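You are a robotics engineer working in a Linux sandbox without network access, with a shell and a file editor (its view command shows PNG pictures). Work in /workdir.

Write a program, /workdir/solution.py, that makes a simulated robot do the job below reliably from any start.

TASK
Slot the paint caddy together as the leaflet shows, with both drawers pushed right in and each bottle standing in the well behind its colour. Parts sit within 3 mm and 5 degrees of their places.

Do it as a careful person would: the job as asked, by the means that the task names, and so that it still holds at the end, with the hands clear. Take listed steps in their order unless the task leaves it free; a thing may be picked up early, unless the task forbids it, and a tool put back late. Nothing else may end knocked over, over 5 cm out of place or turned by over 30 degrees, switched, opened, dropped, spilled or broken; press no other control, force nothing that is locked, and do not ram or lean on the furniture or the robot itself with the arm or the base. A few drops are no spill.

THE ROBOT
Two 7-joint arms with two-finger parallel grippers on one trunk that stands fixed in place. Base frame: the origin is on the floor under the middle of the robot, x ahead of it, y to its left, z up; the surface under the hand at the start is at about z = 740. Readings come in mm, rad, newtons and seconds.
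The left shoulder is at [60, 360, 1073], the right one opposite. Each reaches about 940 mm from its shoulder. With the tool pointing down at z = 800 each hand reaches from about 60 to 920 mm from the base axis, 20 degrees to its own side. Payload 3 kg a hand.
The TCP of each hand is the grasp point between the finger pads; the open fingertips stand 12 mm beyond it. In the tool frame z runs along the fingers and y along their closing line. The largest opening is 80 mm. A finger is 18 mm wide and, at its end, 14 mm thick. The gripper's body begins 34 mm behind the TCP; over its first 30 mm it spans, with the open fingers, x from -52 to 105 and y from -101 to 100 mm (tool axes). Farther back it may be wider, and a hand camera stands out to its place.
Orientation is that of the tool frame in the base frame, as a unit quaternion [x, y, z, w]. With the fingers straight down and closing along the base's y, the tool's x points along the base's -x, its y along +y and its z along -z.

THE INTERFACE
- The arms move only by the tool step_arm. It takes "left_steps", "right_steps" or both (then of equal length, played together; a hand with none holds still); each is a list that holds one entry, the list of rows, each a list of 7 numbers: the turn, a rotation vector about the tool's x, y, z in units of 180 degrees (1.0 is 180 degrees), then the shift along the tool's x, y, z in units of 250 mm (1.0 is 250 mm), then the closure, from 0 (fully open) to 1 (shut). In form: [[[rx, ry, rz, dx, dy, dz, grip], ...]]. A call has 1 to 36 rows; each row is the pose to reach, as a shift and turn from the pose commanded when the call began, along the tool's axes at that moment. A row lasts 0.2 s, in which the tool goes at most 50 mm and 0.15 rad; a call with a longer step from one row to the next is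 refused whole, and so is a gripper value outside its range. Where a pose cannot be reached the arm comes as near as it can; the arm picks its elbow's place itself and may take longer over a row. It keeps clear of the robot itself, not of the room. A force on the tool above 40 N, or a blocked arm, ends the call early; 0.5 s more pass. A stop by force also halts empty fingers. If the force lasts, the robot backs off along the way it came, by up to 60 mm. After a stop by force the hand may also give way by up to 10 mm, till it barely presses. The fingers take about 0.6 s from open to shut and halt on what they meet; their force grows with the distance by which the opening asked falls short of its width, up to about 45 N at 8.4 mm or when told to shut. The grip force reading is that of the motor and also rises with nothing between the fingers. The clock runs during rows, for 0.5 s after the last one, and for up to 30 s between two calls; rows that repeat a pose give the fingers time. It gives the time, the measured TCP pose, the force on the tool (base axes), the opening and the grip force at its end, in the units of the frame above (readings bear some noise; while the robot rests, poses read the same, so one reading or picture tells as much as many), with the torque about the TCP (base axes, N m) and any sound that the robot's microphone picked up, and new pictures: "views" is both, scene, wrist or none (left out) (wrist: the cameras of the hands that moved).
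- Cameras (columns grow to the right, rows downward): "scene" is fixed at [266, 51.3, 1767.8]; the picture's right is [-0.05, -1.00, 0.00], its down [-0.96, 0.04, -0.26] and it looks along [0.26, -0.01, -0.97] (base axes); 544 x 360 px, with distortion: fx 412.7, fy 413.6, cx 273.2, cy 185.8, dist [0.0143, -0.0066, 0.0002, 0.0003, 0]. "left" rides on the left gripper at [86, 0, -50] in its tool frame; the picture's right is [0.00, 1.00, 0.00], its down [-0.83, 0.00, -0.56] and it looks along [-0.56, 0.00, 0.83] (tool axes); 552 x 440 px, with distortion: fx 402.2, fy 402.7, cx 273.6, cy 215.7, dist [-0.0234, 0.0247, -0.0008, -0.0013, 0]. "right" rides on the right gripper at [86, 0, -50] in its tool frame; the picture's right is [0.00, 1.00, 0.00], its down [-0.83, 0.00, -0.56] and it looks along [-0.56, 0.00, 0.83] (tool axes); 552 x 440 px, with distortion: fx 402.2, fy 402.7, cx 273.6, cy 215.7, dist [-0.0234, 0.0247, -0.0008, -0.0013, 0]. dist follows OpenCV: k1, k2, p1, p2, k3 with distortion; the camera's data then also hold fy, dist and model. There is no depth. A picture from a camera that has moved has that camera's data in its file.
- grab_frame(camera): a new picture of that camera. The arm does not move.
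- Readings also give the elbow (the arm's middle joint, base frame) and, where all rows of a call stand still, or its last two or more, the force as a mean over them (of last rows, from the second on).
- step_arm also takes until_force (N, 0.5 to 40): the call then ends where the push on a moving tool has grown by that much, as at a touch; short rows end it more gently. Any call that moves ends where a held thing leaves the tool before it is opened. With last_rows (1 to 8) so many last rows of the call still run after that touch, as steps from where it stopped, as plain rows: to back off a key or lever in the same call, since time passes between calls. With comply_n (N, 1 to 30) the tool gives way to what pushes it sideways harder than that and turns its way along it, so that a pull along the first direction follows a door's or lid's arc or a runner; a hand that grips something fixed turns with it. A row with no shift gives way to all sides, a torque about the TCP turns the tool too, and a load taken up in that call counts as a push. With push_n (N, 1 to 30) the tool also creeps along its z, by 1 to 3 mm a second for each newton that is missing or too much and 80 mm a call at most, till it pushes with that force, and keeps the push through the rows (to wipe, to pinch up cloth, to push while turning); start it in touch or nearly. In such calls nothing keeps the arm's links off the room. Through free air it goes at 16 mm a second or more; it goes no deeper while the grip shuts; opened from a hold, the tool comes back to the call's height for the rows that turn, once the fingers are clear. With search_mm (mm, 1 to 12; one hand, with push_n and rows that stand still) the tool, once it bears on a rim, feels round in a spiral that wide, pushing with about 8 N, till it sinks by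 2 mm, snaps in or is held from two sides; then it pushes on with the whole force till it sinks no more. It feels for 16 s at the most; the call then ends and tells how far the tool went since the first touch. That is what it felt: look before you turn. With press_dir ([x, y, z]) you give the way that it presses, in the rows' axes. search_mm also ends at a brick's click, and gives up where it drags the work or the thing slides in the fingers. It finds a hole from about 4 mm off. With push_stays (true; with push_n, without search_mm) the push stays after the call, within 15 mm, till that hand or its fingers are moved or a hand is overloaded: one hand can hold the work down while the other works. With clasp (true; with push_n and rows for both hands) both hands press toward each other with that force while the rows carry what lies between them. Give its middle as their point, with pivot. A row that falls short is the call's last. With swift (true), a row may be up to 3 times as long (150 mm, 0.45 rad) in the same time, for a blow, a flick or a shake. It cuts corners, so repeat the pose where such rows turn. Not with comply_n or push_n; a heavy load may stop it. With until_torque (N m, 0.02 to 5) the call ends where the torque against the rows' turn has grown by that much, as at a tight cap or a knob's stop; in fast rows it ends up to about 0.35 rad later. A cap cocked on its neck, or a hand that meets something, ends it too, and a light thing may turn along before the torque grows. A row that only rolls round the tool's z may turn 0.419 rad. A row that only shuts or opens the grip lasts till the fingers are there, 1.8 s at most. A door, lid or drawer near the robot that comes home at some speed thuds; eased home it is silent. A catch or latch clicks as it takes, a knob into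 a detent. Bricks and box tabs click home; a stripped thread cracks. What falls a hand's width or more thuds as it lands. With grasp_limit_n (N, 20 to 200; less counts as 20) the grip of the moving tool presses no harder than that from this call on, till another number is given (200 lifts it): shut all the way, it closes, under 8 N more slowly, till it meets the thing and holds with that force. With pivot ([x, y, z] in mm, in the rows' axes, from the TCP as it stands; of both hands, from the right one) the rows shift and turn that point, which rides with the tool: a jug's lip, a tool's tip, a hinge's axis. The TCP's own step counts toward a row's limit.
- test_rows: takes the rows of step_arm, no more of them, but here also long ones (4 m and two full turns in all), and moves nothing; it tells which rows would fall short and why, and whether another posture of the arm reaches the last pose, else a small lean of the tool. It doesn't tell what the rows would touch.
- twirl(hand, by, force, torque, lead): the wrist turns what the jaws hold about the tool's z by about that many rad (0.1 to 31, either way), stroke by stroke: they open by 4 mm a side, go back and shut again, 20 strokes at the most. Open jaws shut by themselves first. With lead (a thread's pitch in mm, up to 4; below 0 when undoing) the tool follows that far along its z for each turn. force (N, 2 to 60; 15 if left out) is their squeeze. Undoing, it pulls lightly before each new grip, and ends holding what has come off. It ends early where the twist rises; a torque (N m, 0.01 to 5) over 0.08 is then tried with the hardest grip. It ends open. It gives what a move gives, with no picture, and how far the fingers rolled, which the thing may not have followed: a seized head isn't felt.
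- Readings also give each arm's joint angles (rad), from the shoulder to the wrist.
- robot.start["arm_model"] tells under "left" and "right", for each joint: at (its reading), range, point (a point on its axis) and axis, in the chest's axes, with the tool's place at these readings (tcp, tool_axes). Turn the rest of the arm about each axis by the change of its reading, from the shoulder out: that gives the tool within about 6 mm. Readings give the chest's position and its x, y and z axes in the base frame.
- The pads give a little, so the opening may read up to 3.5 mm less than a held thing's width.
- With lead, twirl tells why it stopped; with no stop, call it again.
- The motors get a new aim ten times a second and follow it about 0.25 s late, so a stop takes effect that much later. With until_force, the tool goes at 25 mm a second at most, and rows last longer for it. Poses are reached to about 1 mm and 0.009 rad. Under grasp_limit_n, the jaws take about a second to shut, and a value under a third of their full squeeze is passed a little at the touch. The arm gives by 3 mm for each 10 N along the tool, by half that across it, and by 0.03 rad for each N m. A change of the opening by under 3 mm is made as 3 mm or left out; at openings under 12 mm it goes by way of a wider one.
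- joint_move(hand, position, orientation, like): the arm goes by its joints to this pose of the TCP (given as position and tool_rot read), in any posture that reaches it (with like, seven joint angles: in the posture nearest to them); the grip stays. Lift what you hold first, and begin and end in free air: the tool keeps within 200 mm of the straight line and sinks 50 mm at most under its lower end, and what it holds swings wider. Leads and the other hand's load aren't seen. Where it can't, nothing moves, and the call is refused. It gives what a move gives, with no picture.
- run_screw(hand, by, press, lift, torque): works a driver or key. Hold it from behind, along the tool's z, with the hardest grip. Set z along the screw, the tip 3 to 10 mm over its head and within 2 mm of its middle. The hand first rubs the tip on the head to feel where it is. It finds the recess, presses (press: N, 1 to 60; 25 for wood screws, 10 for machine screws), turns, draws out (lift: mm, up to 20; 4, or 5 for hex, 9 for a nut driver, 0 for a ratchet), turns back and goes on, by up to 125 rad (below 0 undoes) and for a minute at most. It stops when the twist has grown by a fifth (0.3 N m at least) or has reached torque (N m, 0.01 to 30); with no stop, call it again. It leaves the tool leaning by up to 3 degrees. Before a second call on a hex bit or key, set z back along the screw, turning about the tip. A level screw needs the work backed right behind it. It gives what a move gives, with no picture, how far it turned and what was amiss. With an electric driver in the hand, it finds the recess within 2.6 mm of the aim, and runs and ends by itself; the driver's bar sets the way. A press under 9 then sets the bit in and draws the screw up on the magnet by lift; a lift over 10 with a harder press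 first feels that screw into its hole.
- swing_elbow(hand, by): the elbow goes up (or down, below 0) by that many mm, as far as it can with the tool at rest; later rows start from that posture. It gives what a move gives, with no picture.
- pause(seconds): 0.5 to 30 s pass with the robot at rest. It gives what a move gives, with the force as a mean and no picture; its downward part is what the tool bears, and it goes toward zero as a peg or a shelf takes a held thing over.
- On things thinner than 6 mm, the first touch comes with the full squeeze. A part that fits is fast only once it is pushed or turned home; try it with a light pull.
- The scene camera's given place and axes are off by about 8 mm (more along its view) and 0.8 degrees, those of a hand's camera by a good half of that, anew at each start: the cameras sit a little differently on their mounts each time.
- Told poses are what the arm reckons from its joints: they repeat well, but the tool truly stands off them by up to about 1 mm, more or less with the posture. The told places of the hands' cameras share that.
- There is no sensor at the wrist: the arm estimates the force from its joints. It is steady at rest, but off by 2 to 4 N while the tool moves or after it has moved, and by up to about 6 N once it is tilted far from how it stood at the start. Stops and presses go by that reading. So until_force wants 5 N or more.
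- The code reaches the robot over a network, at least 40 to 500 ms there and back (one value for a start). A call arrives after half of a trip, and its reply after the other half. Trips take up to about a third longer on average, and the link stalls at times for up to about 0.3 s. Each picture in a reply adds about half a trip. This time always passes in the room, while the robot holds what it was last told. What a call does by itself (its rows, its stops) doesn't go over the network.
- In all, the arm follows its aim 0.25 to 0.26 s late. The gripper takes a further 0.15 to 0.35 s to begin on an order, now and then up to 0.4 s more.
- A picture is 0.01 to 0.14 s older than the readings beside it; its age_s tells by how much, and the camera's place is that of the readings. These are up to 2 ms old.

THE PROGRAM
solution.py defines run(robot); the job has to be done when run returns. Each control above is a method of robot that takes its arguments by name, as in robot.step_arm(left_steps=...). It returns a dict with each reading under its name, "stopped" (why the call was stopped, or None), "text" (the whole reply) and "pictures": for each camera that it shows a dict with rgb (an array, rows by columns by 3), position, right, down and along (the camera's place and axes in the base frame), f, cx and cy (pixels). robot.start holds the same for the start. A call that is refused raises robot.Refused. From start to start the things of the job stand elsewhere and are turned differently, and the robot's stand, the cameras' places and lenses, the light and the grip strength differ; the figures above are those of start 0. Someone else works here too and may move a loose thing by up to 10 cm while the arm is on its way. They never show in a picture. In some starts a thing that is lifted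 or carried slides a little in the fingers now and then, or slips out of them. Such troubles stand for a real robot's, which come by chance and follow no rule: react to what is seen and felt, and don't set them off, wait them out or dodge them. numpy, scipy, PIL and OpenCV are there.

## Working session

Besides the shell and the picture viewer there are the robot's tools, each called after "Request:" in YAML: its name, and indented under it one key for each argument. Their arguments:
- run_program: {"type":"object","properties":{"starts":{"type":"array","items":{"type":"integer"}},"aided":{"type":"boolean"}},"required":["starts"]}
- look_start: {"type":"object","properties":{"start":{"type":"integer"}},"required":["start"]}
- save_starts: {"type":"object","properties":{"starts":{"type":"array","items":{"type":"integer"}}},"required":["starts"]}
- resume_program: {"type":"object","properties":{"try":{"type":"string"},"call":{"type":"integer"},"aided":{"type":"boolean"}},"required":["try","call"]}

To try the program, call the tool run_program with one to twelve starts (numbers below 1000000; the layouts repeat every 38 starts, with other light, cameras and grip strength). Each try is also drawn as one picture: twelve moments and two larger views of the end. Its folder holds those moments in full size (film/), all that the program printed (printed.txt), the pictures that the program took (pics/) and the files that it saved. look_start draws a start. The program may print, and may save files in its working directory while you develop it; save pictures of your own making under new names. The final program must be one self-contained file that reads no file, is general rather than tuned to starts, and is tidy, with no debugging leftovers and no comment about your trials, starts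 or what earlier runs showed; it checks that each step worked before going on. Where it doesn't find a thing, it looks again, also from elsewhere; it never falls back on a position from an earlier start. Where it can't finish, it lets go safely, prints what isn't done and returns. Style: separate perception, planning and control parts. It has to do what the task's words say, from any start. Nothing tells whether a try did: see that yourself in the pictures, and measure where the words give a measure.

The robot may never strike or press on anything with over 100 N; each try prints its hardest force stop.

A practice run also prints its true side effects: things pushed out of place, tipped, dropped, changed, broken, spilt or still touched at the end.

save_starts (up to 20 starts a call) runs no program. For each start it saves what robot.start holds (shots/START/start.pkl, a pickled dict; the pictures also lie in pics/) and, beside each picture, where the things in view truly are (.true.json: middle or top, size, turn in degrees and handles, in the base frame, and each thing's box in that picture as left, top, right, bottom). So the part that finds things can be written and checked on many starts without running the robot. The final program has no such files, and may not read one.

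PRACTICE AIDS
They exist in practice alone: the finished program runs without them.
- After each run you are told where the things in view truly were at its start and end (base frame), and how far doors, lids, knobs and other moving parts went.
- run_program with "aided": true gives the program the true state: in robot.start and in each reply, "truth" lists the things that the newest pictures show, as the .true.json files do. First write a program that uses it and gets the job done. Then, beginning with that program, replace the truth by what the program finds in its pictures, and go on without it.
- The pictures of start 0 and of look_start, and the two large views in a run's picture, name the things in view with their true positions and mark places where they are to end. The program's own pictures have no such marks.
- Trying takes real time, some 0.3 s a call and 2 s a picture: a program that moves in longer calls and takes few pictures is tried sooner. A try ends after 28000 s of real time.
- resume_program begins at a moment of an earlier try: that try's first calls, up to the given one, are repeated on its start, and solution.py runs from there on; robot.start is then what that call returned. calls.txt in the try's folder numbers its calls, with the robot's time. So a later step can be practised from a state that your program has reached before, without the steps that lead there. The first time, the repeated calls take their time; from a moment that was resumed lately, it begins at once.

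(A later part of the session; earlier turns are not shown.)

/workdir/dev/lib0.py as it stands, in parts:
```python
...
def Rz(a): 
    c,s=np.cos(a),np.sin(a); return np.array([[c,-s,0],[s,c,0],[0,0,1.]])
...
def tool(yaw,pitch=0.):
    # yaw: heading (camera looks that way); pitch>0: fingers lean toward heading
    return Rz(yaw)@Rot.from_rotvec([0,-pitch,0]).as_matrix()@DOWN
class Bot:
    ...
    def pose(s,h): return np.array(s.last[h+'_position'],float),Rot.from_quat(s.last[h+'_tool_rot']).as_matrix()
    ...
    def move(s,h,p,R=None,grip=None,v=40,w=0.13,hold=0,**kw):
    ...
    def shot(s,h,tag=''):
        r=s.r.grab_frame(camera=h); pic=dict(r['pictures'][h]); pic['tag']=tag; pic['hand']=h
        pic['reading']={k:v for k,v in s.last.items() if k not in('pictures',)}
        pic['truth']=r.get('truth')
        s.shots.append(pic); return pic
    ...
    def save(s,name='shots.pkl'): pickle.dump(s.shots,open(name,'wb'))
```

View /workdir/tmp/a.png

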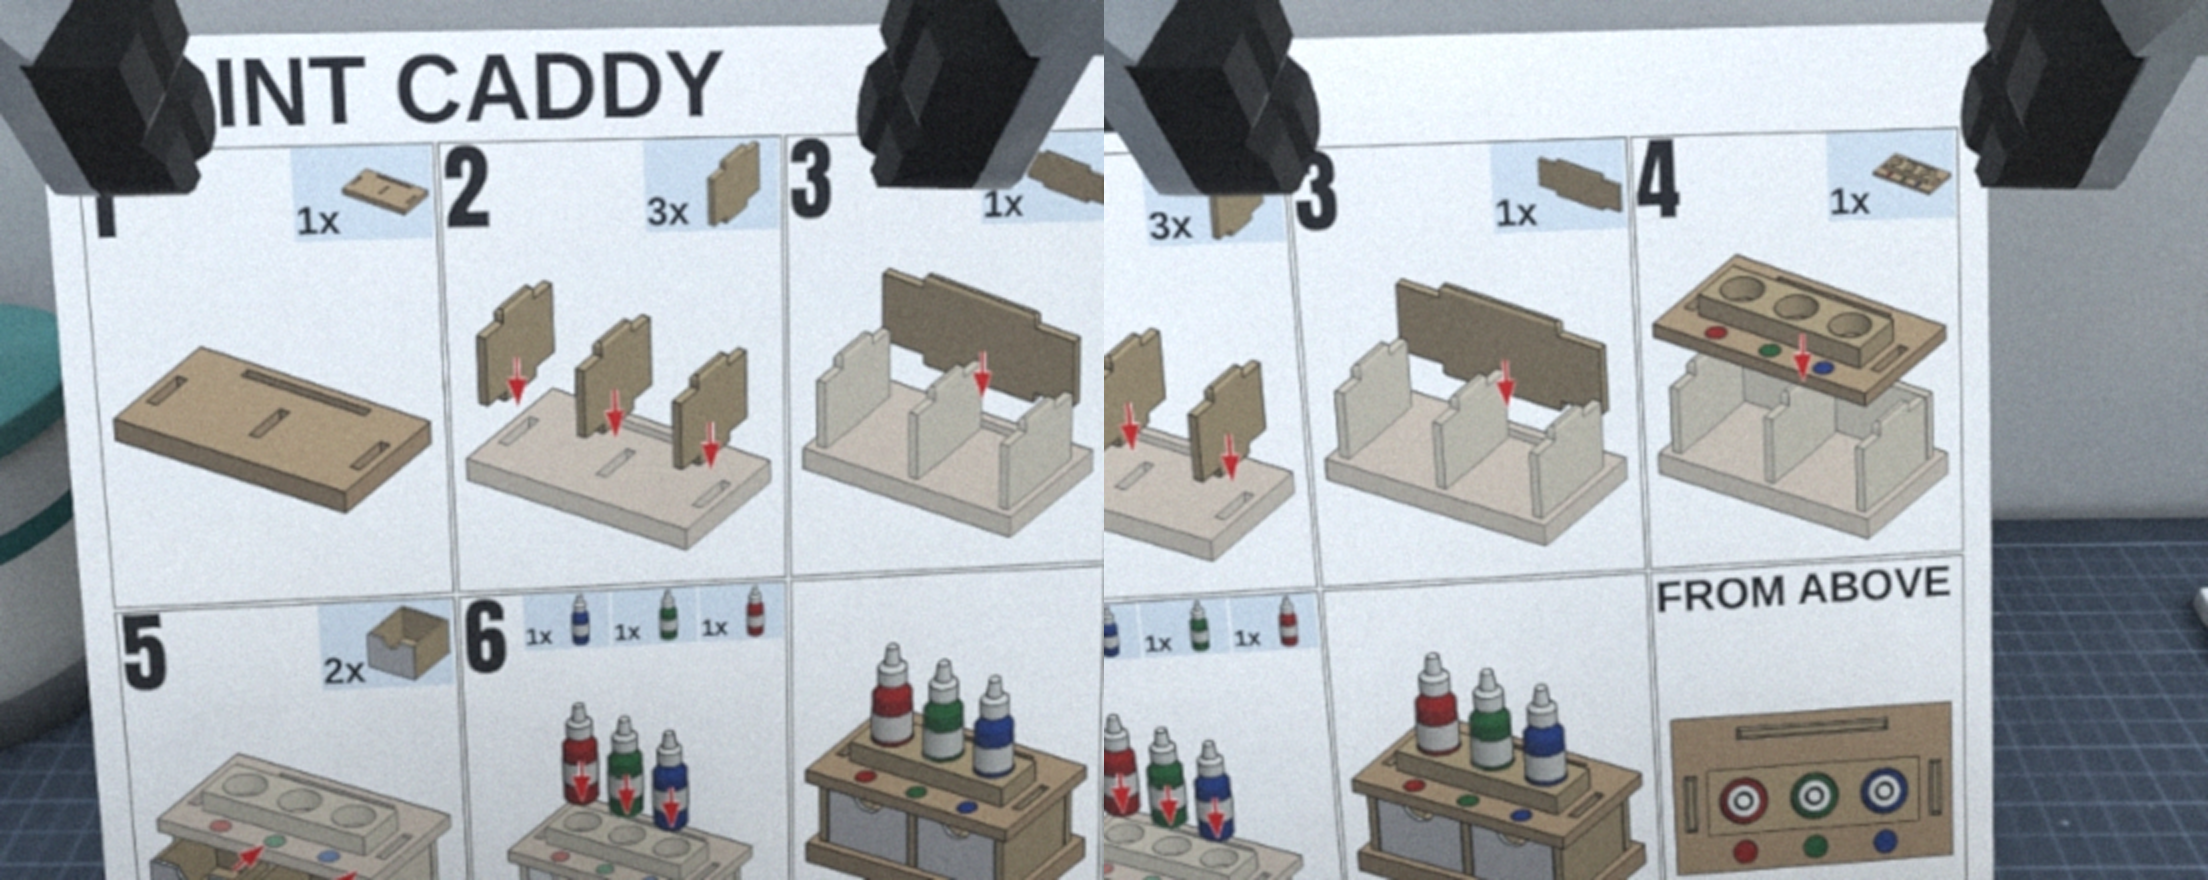

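View /workdir/tmp/c.png

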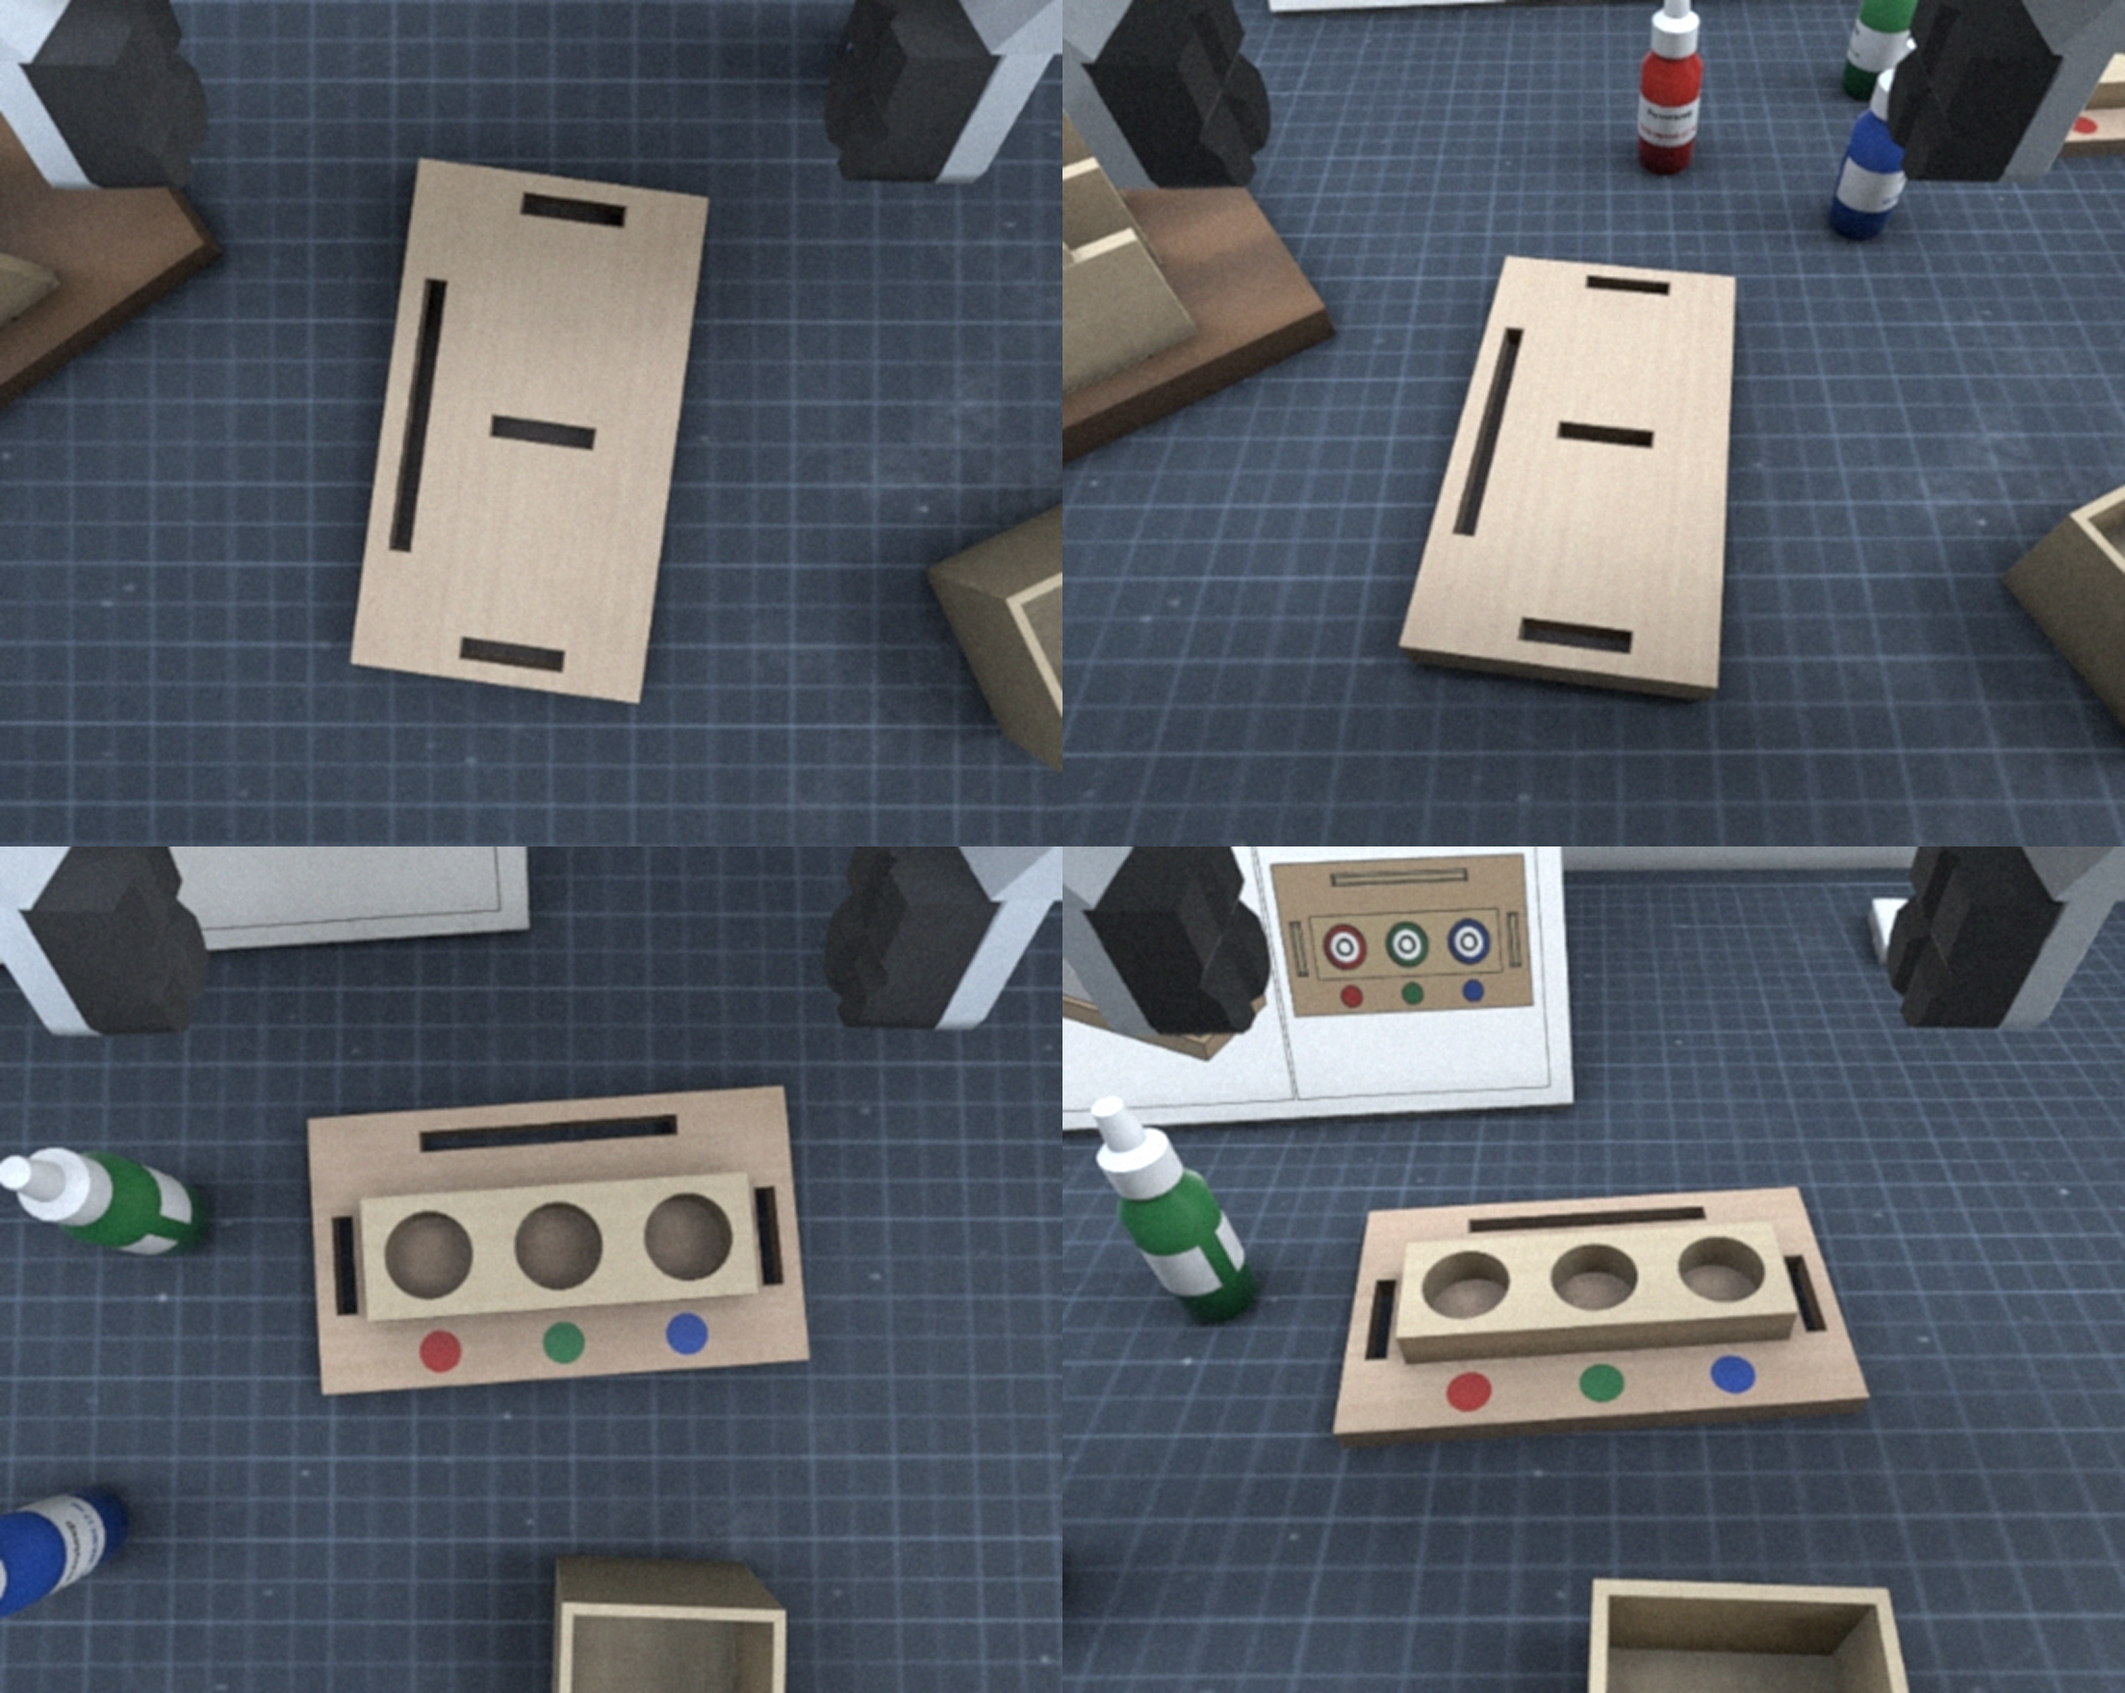

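View /workdir/tmp/d.png

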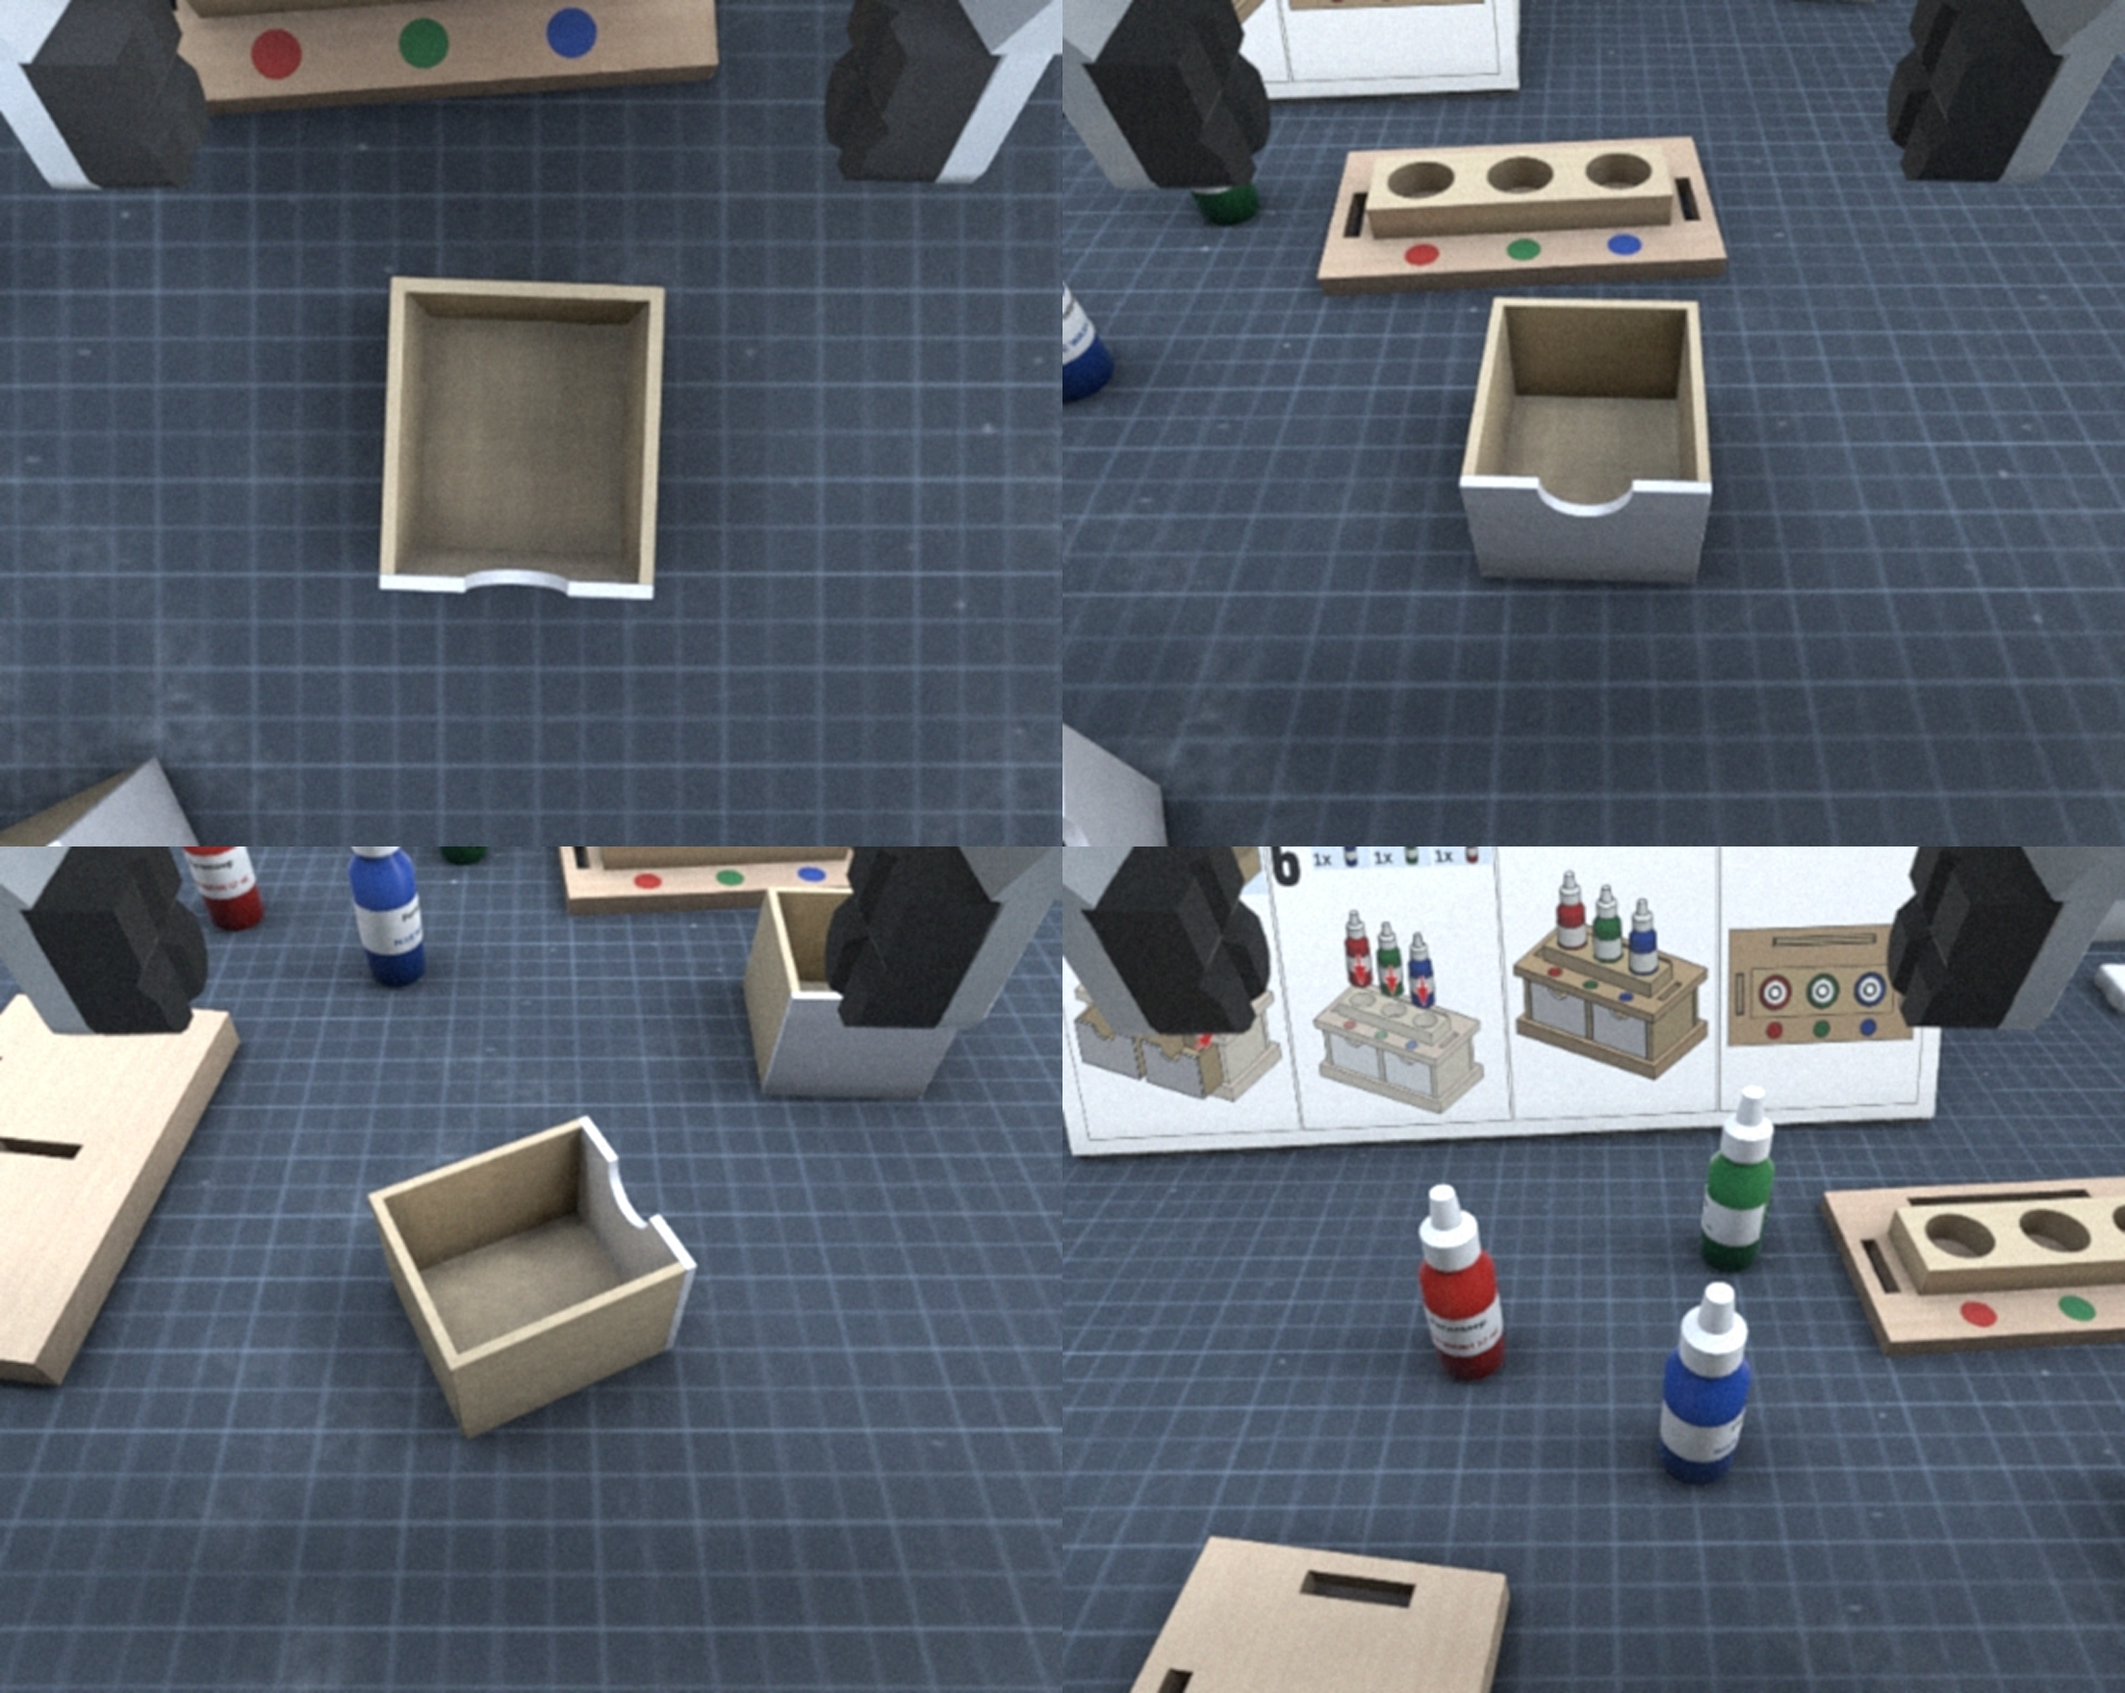

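View /workdir/tmp/e.png

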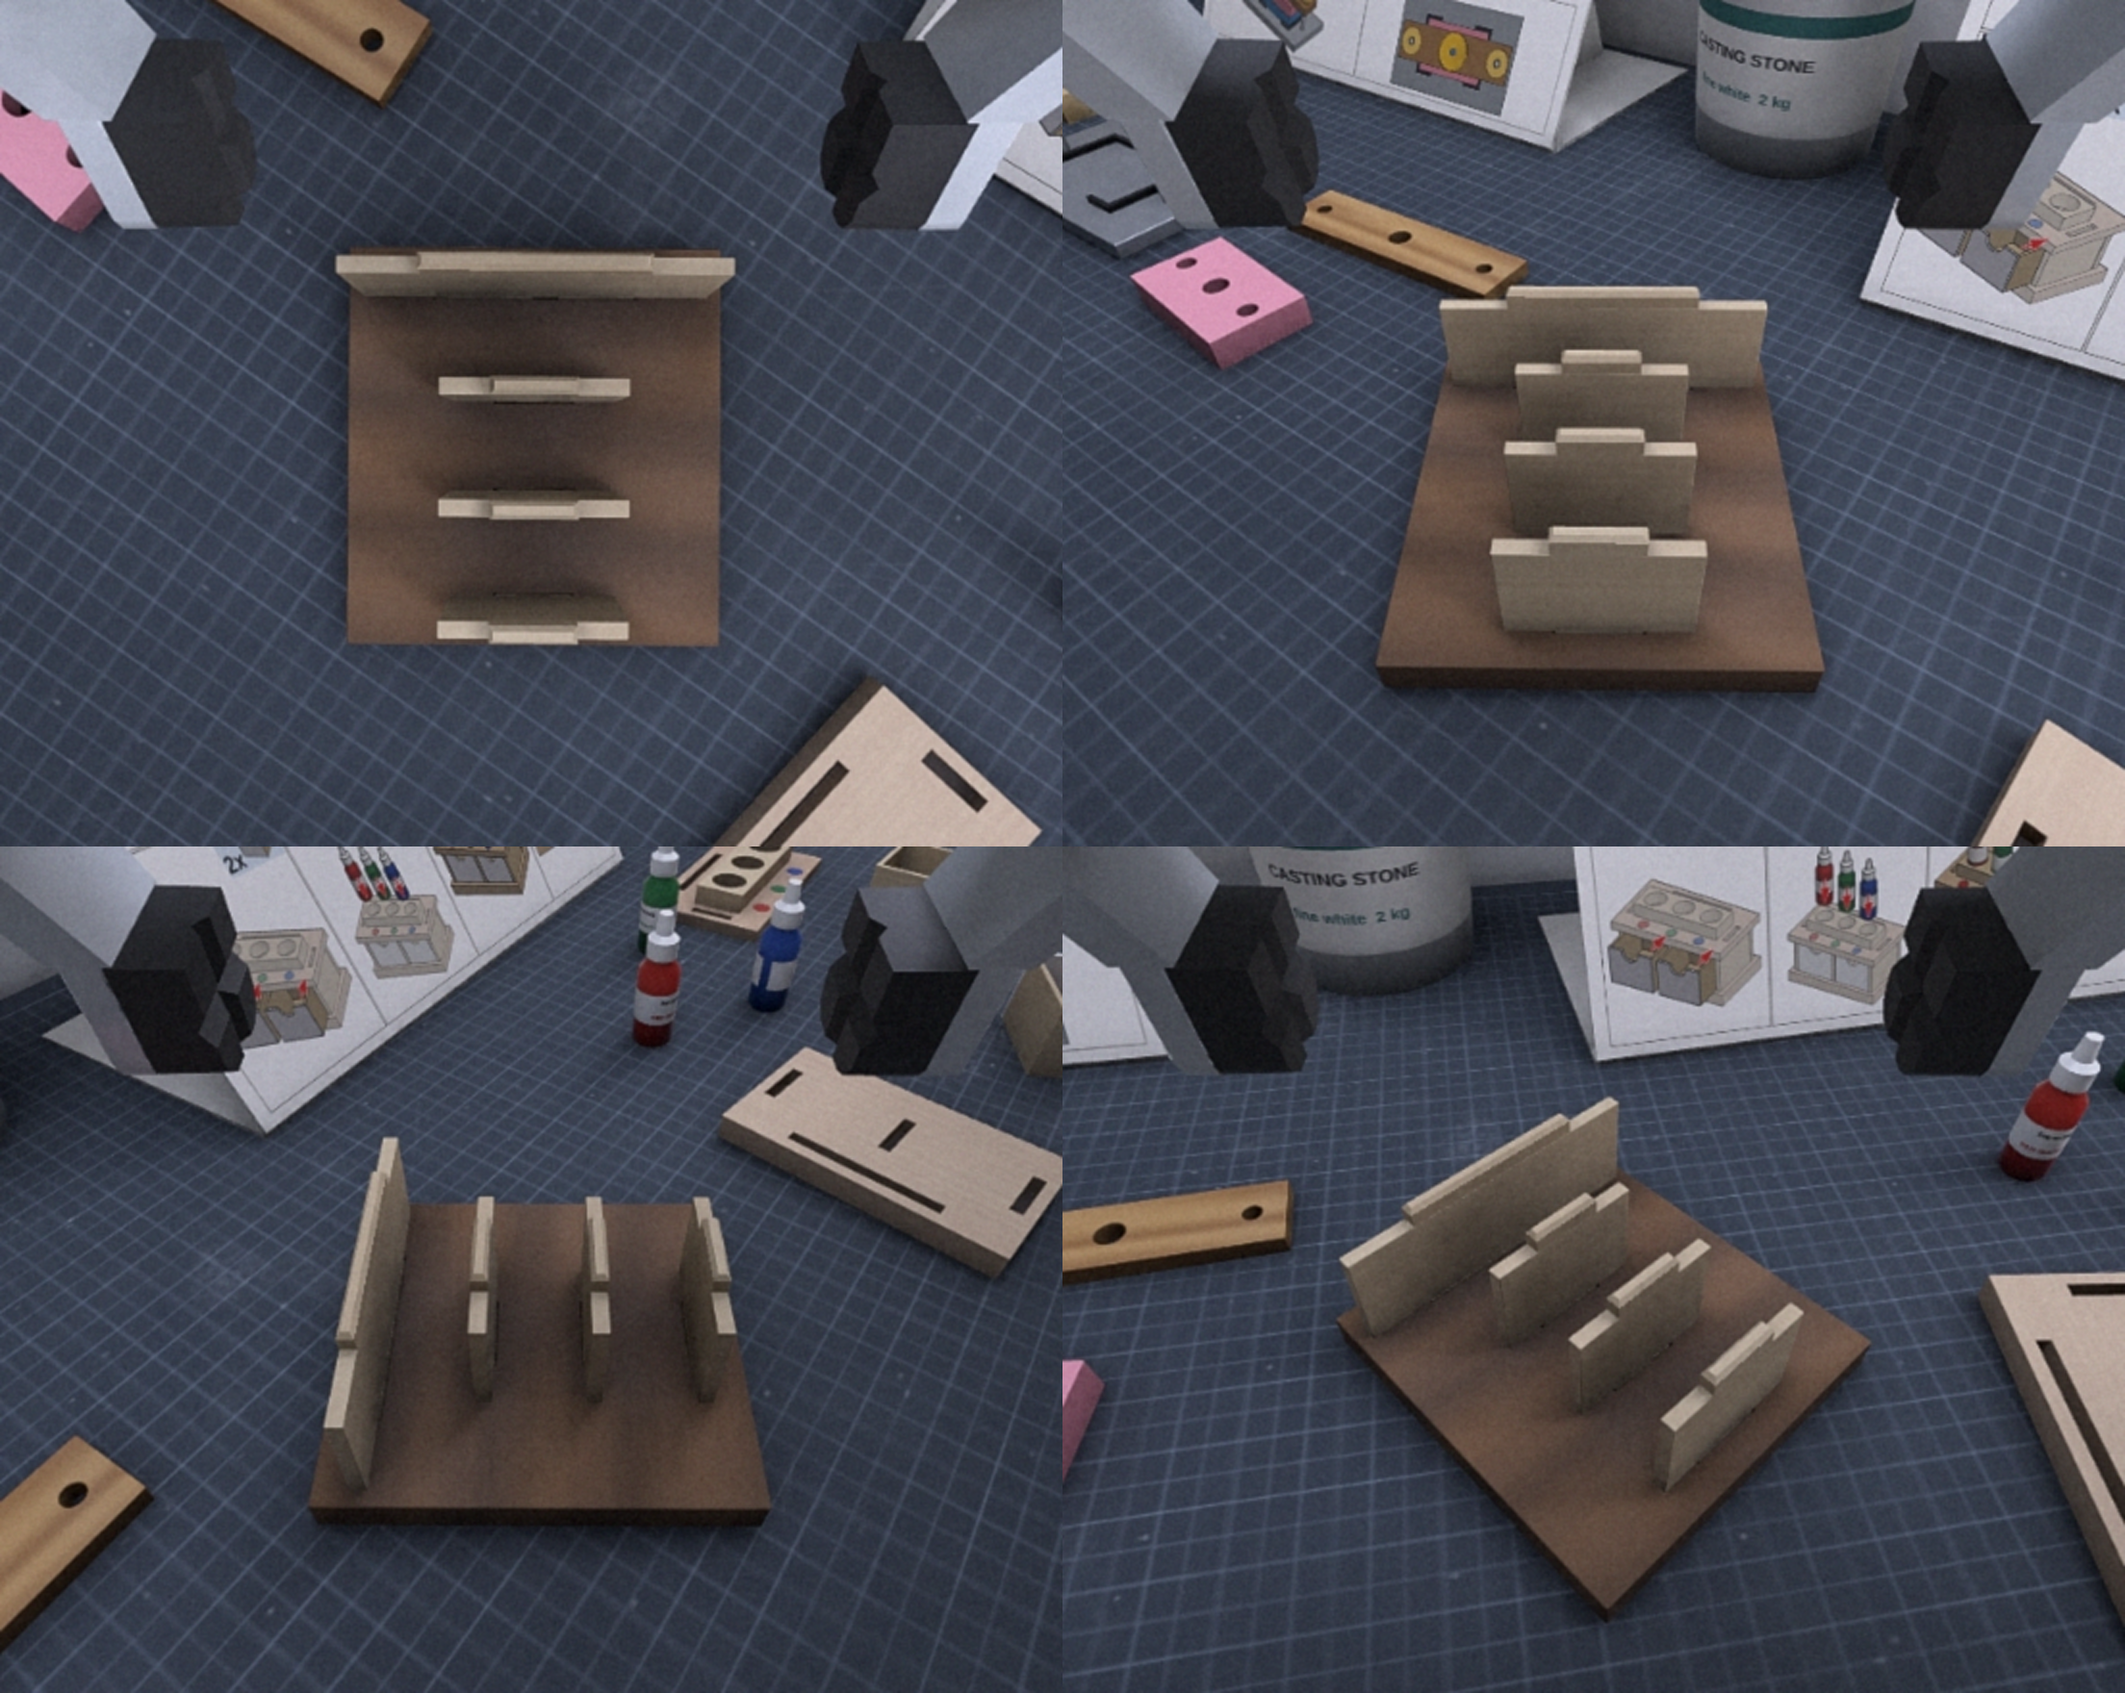

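```bash
cd /workdir; cat > tmp/rect.py <<'E'
import pickle,cv2,numpy as np
from scipy.optimize import least_squares
S=pickle.load(open('runs/004_start0/shots.pkl','rb'))
def K(p): return np.array([[p['f'],0,p['cx']],[0,p['fy'],p['cy']],[0,0,1.]])
def rect(p,corners_px,L,W,ztop,z,sc=8):
    # corners in the flipped 2156/1078 wide display coords
    c=np.array(corners_px,float)/ (1078/552.)
    c=np.array([552-c[:,0]-.5,440-c[:,1]-.5]).T
    P=np.array([[-L/2,W/2,ztop],[L/2,W/2,ztop],[L/2,-W/2,ztop],[-L/2,-W/2,ztop]])
    ok,r,t=cv2.solvePnP(P,c,K(p),np.array(p['dist']),flags=cv2.SOLVEPNP_IPPE) 
    ok,r,t=cv2.solvePnP(P,c,K(p),np.array(p['dist']),r,t,True)
    xs=np.arange(-80,80,1/sc); ys=np.arange(48,-48,-1/sc)
    X,Y=np.meshgrid(xs,ys); Q=np.stack([X,Y,0*X+z],-1).reshape(-1,3)
    uv=cv2.projectPoints(Q,r,t,K(p),np.array(p['dist']))[0].reshape(*X.shape,2).astype(np.float32)
    im=cv2.remap(p['rgb'],uv[...,0],uv[...,1],cv2.INTER_CUBIC)
    print('t',t.ravel())
    return im,xs,ys
def edges(prof,ax):
    g=np.gradient(cv2.GaussianBlur(prof.astype(np.float32)[None],(0,0),2)[0]); a=abs(g)
    return [(round(ax[i],2),round(g[i],1)) for i in range(1,len(a)-1) if a[i]>1.5 and a[i]>=a[i-1] and a[i]>a[i+1]]
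im,xs,ys=rect(S[4],[(356,674),(426,160),(719,201),(650,714)],150,86,16,16)
g=im[...,0].astype(float)
def H(g,y0,y1): return edges(g[(ys>y0)&(ys<y1)].mean(0),xs)
def V(g,x0,x1): return edges(g[:,(xs>x0)&(xs<x1)].mean(1),ys)
print('base H',H(g,-12,5)); print('base H long',H(g,32,35)); print('V',V(g,-2,2),V(g,64,68),V(g,-68,-64))
T=[(312,1135-859.5),(796,1102-859.5),(822,1380-859.5),(327,1416-859.5)]
im2,_,_=rect(S[6],T,150,86,8,8); g=im2[...,0].astype(float)
print('top H',H(g,-12,5)); print('top H long',H(g,32,35)); print('dots',H(g,-33,-31)); print('V',V(g,-2,2),V(g,64,68),V(g,-68,-64),sep='\n')
im3,_,_=rect(S[6],T,150,86,8,23); g=im3[...,0].astype(float)
print('blk H',H(g,-5,-2)); print('V',V(g,-2,2),V(g,17,22),sep='\n')
E
python3 tmp/rect.py | sed 's/np.float64//g; s/np.float32//g; s/(\([-0-9.]*\))/\1/g'; python3 -c "
import pickle,cv2,numpy as np
S=pickle.load(open('runs/004_start0/shots.pkl','rb'))
def cr(i,x,y,w,h,k): return cv2.resize(S[i]['rgb'][::-1,::-1,::-1][y:y+h,x:x+w],None,fx=k,fy=k,interpolation=cv2.INTER_CUBIC)
cv2.imwrite('tmp/a.png',np.hstack([cr(13,215,260,130,80,6),cr(14,260,170,90,80,6)]))
"
```

```text
t [1.56666843e+00 4.07511997e-02 2.43072657e+02]
base H [(-75.0, 14.1), (-69.12, -14.4), (-62.75, 14.0), (-3.38, -13.7), (3.0, 14.0), (62.62, -11.6), (69.0, 12.0), (75.0, -11.3)]
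base H long [(-74.88, 14.1), (-40.25, -13.9), (40.12, 13.0), (74.88, -9.7)]
V [(43.25, 15.0), (36.38, -10.5), (34.75, -4.8), (30.0, 14.9), (11.38, -13.1), (-19.0, 14.4), (-42.88, -14.1)] [(43.12, 11.4), (11.25, -9.6), (-19.0, 10.9), (-43.0, -11.4)] [(43.25, 14.5), (11.62, -12.8), (-18.88, 14.4), (-42.75, -14.4)]
t [ -87.6492403    54.04022153 1090.41142818]
top H [(7.12, 3.3), (65.75, -2.6), (67.5, -2.2)]
top H long [(-9.5, 1.9), (-6.75, 2.6), (-4.25, 2.0), (78.75, -1.5)]
dots [(2.0, 2.9), (4.25, 2.3), (71.5, -2.6), (73.88, -1.9)]
V
[(27.88, -1.5), (25.12, -1.8), (22.5, -1.6), (-36.75, 1.6)]
[]
[]
t [ -87.6492403    54.04022153 1090.41142818]
blk H [(8.62, 3.7), (66.38, -2.7), (68.5, -2.2)]
V
[(27.5, -2.1), (24.75, -1.9), (-39.0, 1.6), (-41.62, 1.6)]
[]
```

View /workdir/tmp/a.png

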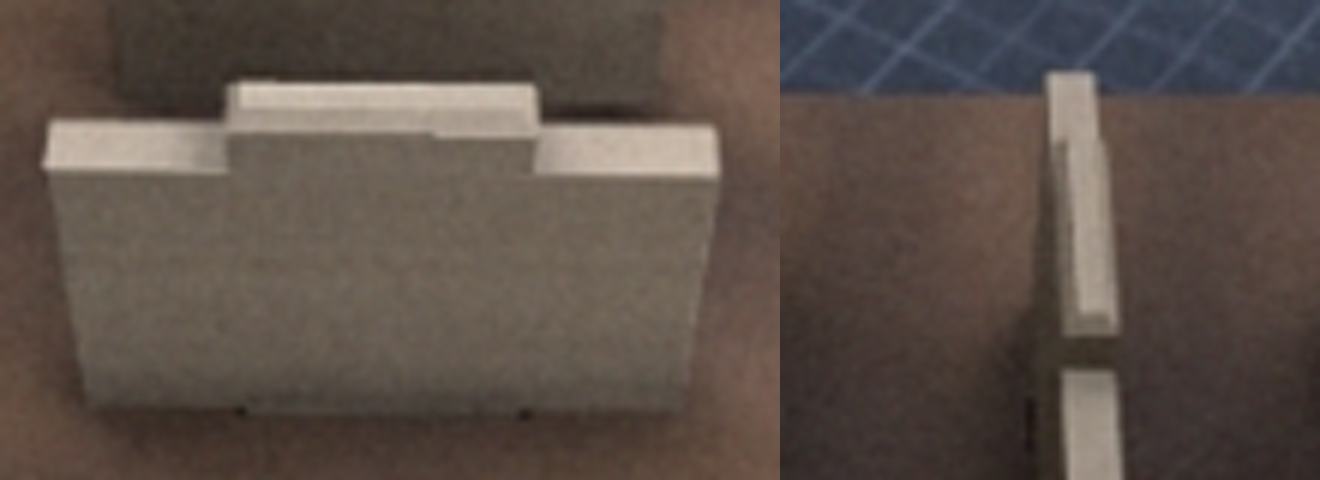

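```bash
cd /workdir; cat > dev/e2.py <<'E'
def T(b,name):
    return [t for t in b.truth if name in t['name']]
def st(b,h,tag):
    l=b.last; print(tag,'t',l['t'],'p',l[h+'_position'],'F',l[h+'_contact_force'],'M',l[h+'_wrist_torque'],'w',l[h+'_grip_width'],l[h+'_finger_force'],l['stopped'])
def tr(b,h,names):
    r=b.r.grab_frame(camera='scene'); b.truth=r['truth']
    for n in names: print('   ',[(t['name'],t['centre'],t['yaw'],t['tilt']) for t in T(b,n)])
def run(robot):
    b=Bot(robot); h='left'
    b.move('right',[450,-400,1080])
    yaw=np.radians(-8-90)
    b.move(h,[506,57,900],tool(yaw),grip=0.1)
    b.move(h,[506,57,780],hold=2); st(b,h,'hover')
    b.move(h,[506,57,755],v=3,until_force=6); st(b,h,'touch'); print(b.last['text'])
    b.shot(h,'touch')
    p,R=b.pose(h)
    b.move(h,p+[0,-30,0],R,v=5,push_n=8); st(b,h,'drag'); print(b.last['text']); tr(b,h,['base'])
    p,R=b.pose(h)
    b.move(h,p+[30,-10,0],Rz(-0.6)@R,v=5,w=0.06,push_n=8); st(b,h,'turn'); tr(b,h,['base'])
    p,R=b.pose(h)
    b.move(h,p+[0,0,0],Rz(0.6)@R,v=5,w=0.06); st(b,h,'turn plain'); tr(b,h,['base'])
    p,R=b.pose(h)
    b.move(h,p+[0,0,120],R,hold=2); st(b,h,'up'); tr(b,h,['base'])
    # small steps
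    for d in ([0.3,0,0],[0.3,0,0],[0.3,0,0],[0,0.3,0],[0,0.3,0],[0,0.3,0],[-0.3,0,0],[-0.3,0,0],[0,0,0],[0,0,0]):
        b.last=robot.step_arm(left_steps=[[[0,0,0]+list(np.array(d)/250)+[b.grip[h]]]*2]); st(b,h,'step %s'%d); print(b.last['left_tool_rot'])
    b.move(h,[533,224,900],tool(np.radians(-55)),grip=0.65)
    b.move(h,[533,224,830],hold=2); b.shot(h,'pre')
    b.move(h,[533,224,793],v=10,hold=2); st(b,h,'at'); b.shot(h,'at')
    b.move(h,[533,224,793],grip=1,hold=2); st(b,h,'grip'); b.shot(h,'grip')
    b.move(h,[533,224,803],v=3,hold=2); st(b,h,'lift'); 
    b.move(h,[533,224,880],hold=2); st(b,h,'lift'); b.shot(h,'held'); tr(b,h,['short','holder'])
    B=T(b,'base')[0]; a=np.radians(B['yaw']); c=np.array(B['centre'])+Rz(a)@[0,-4,0]
    b.move(h,[c[0],c[1],880],tool(a-np.pi/2)); 
    b.move(h,[c[0],c[1],806],hold=2); b.move(h,[c[0],c[1],806],hold=2); st(b,h,'hover'); print(c); b.shot(h,'hover')
    b.move(h,[c[0],c[1],788],v=2,until_force=8); st(b,h,'in'); b.shot(h,'in');tr(b,h,['short','base'])
    b.last=robot.step_arm(left_steps=[[[0,0,0,0,0,0,1]]*3],push_n=12,search_mm=3); st(b,h,'search'); print(b.last['text'][-700:]); tr(b,h,['short','base'])
    p,R=b.pose(h); b.move(h,p,grip=0.7,hold=1); b.move(h,p+[0,0,100]); tr(b,h,['short','base']); b.shot(h,'after')
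    b.save()
E
cat dev/lib0.py dev/e2.py > solution.py
```

```text
(no output)
```

Request:
run_program:
  starts: [0]
  aided: true

```text
start 0: the program ran to its end; ended at 64 s after 47 calls; force stops 2, the hardest at 40 N; side effects: none; picture: runs/005_start0/film.png
truly, at the start (base frame, mm): slotted caddy base middle [506.0, 57.0, 748.0], turned -8.0 degrees; short upright panel middle [533.0, 224.0, 778.0], turned -55.0 degrees; short upright panel middle [567.0, 248.0, 778.0], turned -55.0 degrees; short upright panel middle [602.0, 272.0, 778.0], turned -55.0 degrees; long back panel middle [636.0, 296.0, 778.0], turned -55.0 degrees; caddy top middle [711.0, -199.0, 751.0], turned -86.0 degrees; small caddy drawer middle [451.0, -110.0, 761.0], turned 26.0 degrees; small caddy drawer middle [578.0, -227.0, 761.0], turned -92.0 degrees; sealed red wash middle [664.0, 25.0, 779.0], turned -91.0 degrees; sealed green wash middle [718.0, -76.0, 779.0], turned 150.0 degrees; sealed blue wash middle [622.0, -53.0, 779.0], turned -6.0 degrees; panel holder middle [585.0, 260.0, 748.0], turned -55.0 degrees; pink mould half middle [580.0, 510.0, 749.0], turned -97.0 degrees; clamp bar middle [680.0, 475.0, 745.0], turned -87.0 degrees
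truly, at the end (base frame, mm): slotted caddy base middle [511.0, 56.0, 748.0], turned -7.0 degrees; short upright panel middle [511.0, 53.0, 778.0], turned -97.0 degrees; short upright panel middle [567.0, 248.0, 778.0], turned -55.0 degrees; short upright panel middle [602.0, 272.0, 778.0], turned -55.0 degrees; long back panel middle [637.0, 296.0, 778.0], turned -55.0 degrees; caddy top middle [711.0, -199.0, 751.0], turned -86.0 degrees; small caddy drawer middle [451.0, -110.0, 761.0], turned 26.0 degrees; small caddy drawer middle [578.0, -227.0, 761.0], turned -92.0 degrees; sealed red wash middle [664.0, 25.0, 779.0], turned -91.0 degrees; sealed green wash middle [718.0, -76.0, 779.0], turned 150.0 degrees; sealed blue wash middle [622.0, -53.0, 779.0], turned -6.0 degrees; panel holder middle [585.0, 260.0, 748.0], turned -55.0 degrees; paint caddy leaflet middle [895.0, 25.0, 873.0], turned -86.0 degrees; model barrel middle [475.0, -615.0, 752.0], turned -90.0 degrees; figurine middle [565.0, -605.0, 753.0], turned -75.0 degrees; model altar middle [655.0, -610.0, 750.0], turned -99.0 degrees
w 5.5 45.3 None
lift t 34.8 p [532.5, 223.9, 802.9] F [-0.2, 1.2, -1.0] M [-0.26, 0.13, -0.45] w 5.5 44.6 None
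lift t 36.1 p [533.0, 224.9, 879.8] F [-0.2, 0.6, -1.7] M [-0.17, 0.06, -0.09] w 5.5 45.0 None
    [('short upright panel', [533.0, 226.0, 864.0], -55.0, 0), ('short upright panel', [567.0, 248.0, 778.0], -55.0, 0), ('short upright panel', [602.0, 272.0, 778.0], -55.0, 0)]
    [('panel holder', [585.0, 260.0, 748.0], -55.0, 0)]
hover t 40.6 p [507.4, 49.0, 806.8] F [0.0, 1.5, -1.3] M [-0.14, 0.12, -0.25] w 5.5 44.6 None
[507.4433076   49.03892773 748.        ]
STOP stopped in row 10 (left hand): the force on the tool changed by as much as was asked; the commanded pose now lies on the row's line, as far along as the tool got
in t 43.3 p [507.7, 49.0, 793.3] F [0.2, 0.4, -1.6] M [-0.22, 0.26, -0.09] w 5.5 44.5 stopped in row 10 (left hand): the force on the tool changed by as much as was asked; the commanded pose now lies on the row's line, as far along as the tool got
    [('short upright panel', [508.0, 50.0, 778.0], -98.0, 0), ('short upright panel', [567.0, 248.0, 778.0], -55.0, 0), ('short upright panel', [602.0, 272.0, 778.0], -55.0, 0)]
    [('slotted caddy base', [508.0, 54.0, 748.0], -8.0, 0)]
search t 60.5 p [510.8, 51.4, 793.0] F [-4.5, 1.1, 7.5] M [0.07, 0.35, -0.14] w 5.5 45.3 None
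4, 0.497, 0.168, 2.213, -0.176, 0.443, -0.974]
left_elbow: [258.0, 257.9, 1312.2]
right_position: [450.0, -399.6, 1080.5]
right_tool_rot: [0.001, 1.0, 0.001, 0.0]
right_contact_force: [-0.3, 0.0, 1.8]
right_mean force: [-0.33, 0.08, 1.35]
right_wrist_torque: [0.21, -0.01, 0.11]
right_grip_width: 79.9
right_finger_force: 0.0
right_joint angles: [0.07, -0.492, -0.159, 2.534, -0.082, 1.096, -0.03]
right_elbow: [-15.9, -378.0, 1389.9]
left joints allow a turn about the tool's z of: [3.142, -3.84]
the left tool went since the first touch: [2.9, 2.4, -0.4]
chest position: [-0.2, 0.0, 1073.1]
chest axes: [[1.0, 0.0, 0.0002], [0.0, 1.0, 0.0], [-0.0002, 0.0, 1.0]]
stops so far: 2, the hardest at 40 N
    [('short upright panel', [511.0, 53.0, 778.0], -97.0, 1), ('short upright panel', [567.0, 248.0, 778.0], -55.0, 0), ('short upright panel', [602.0, 272.0, 778.0], -55.0, 0)]
    [('slotted caddy base', [511.0, 56.0, 748.0], -7.0, 0)]
    [('short upright panel', [511.0, 53.0, 778.0], -97.0, 0), ('short upright panel', [567.0, 248.0, 778.0], -55.0, 0), ('short upright panel', [602.0, 272.0, 778.0], -55.0, 0)]
    [('slotted caddy base', [511.0, 56.0, 748.0], -7.0, 0)]
```

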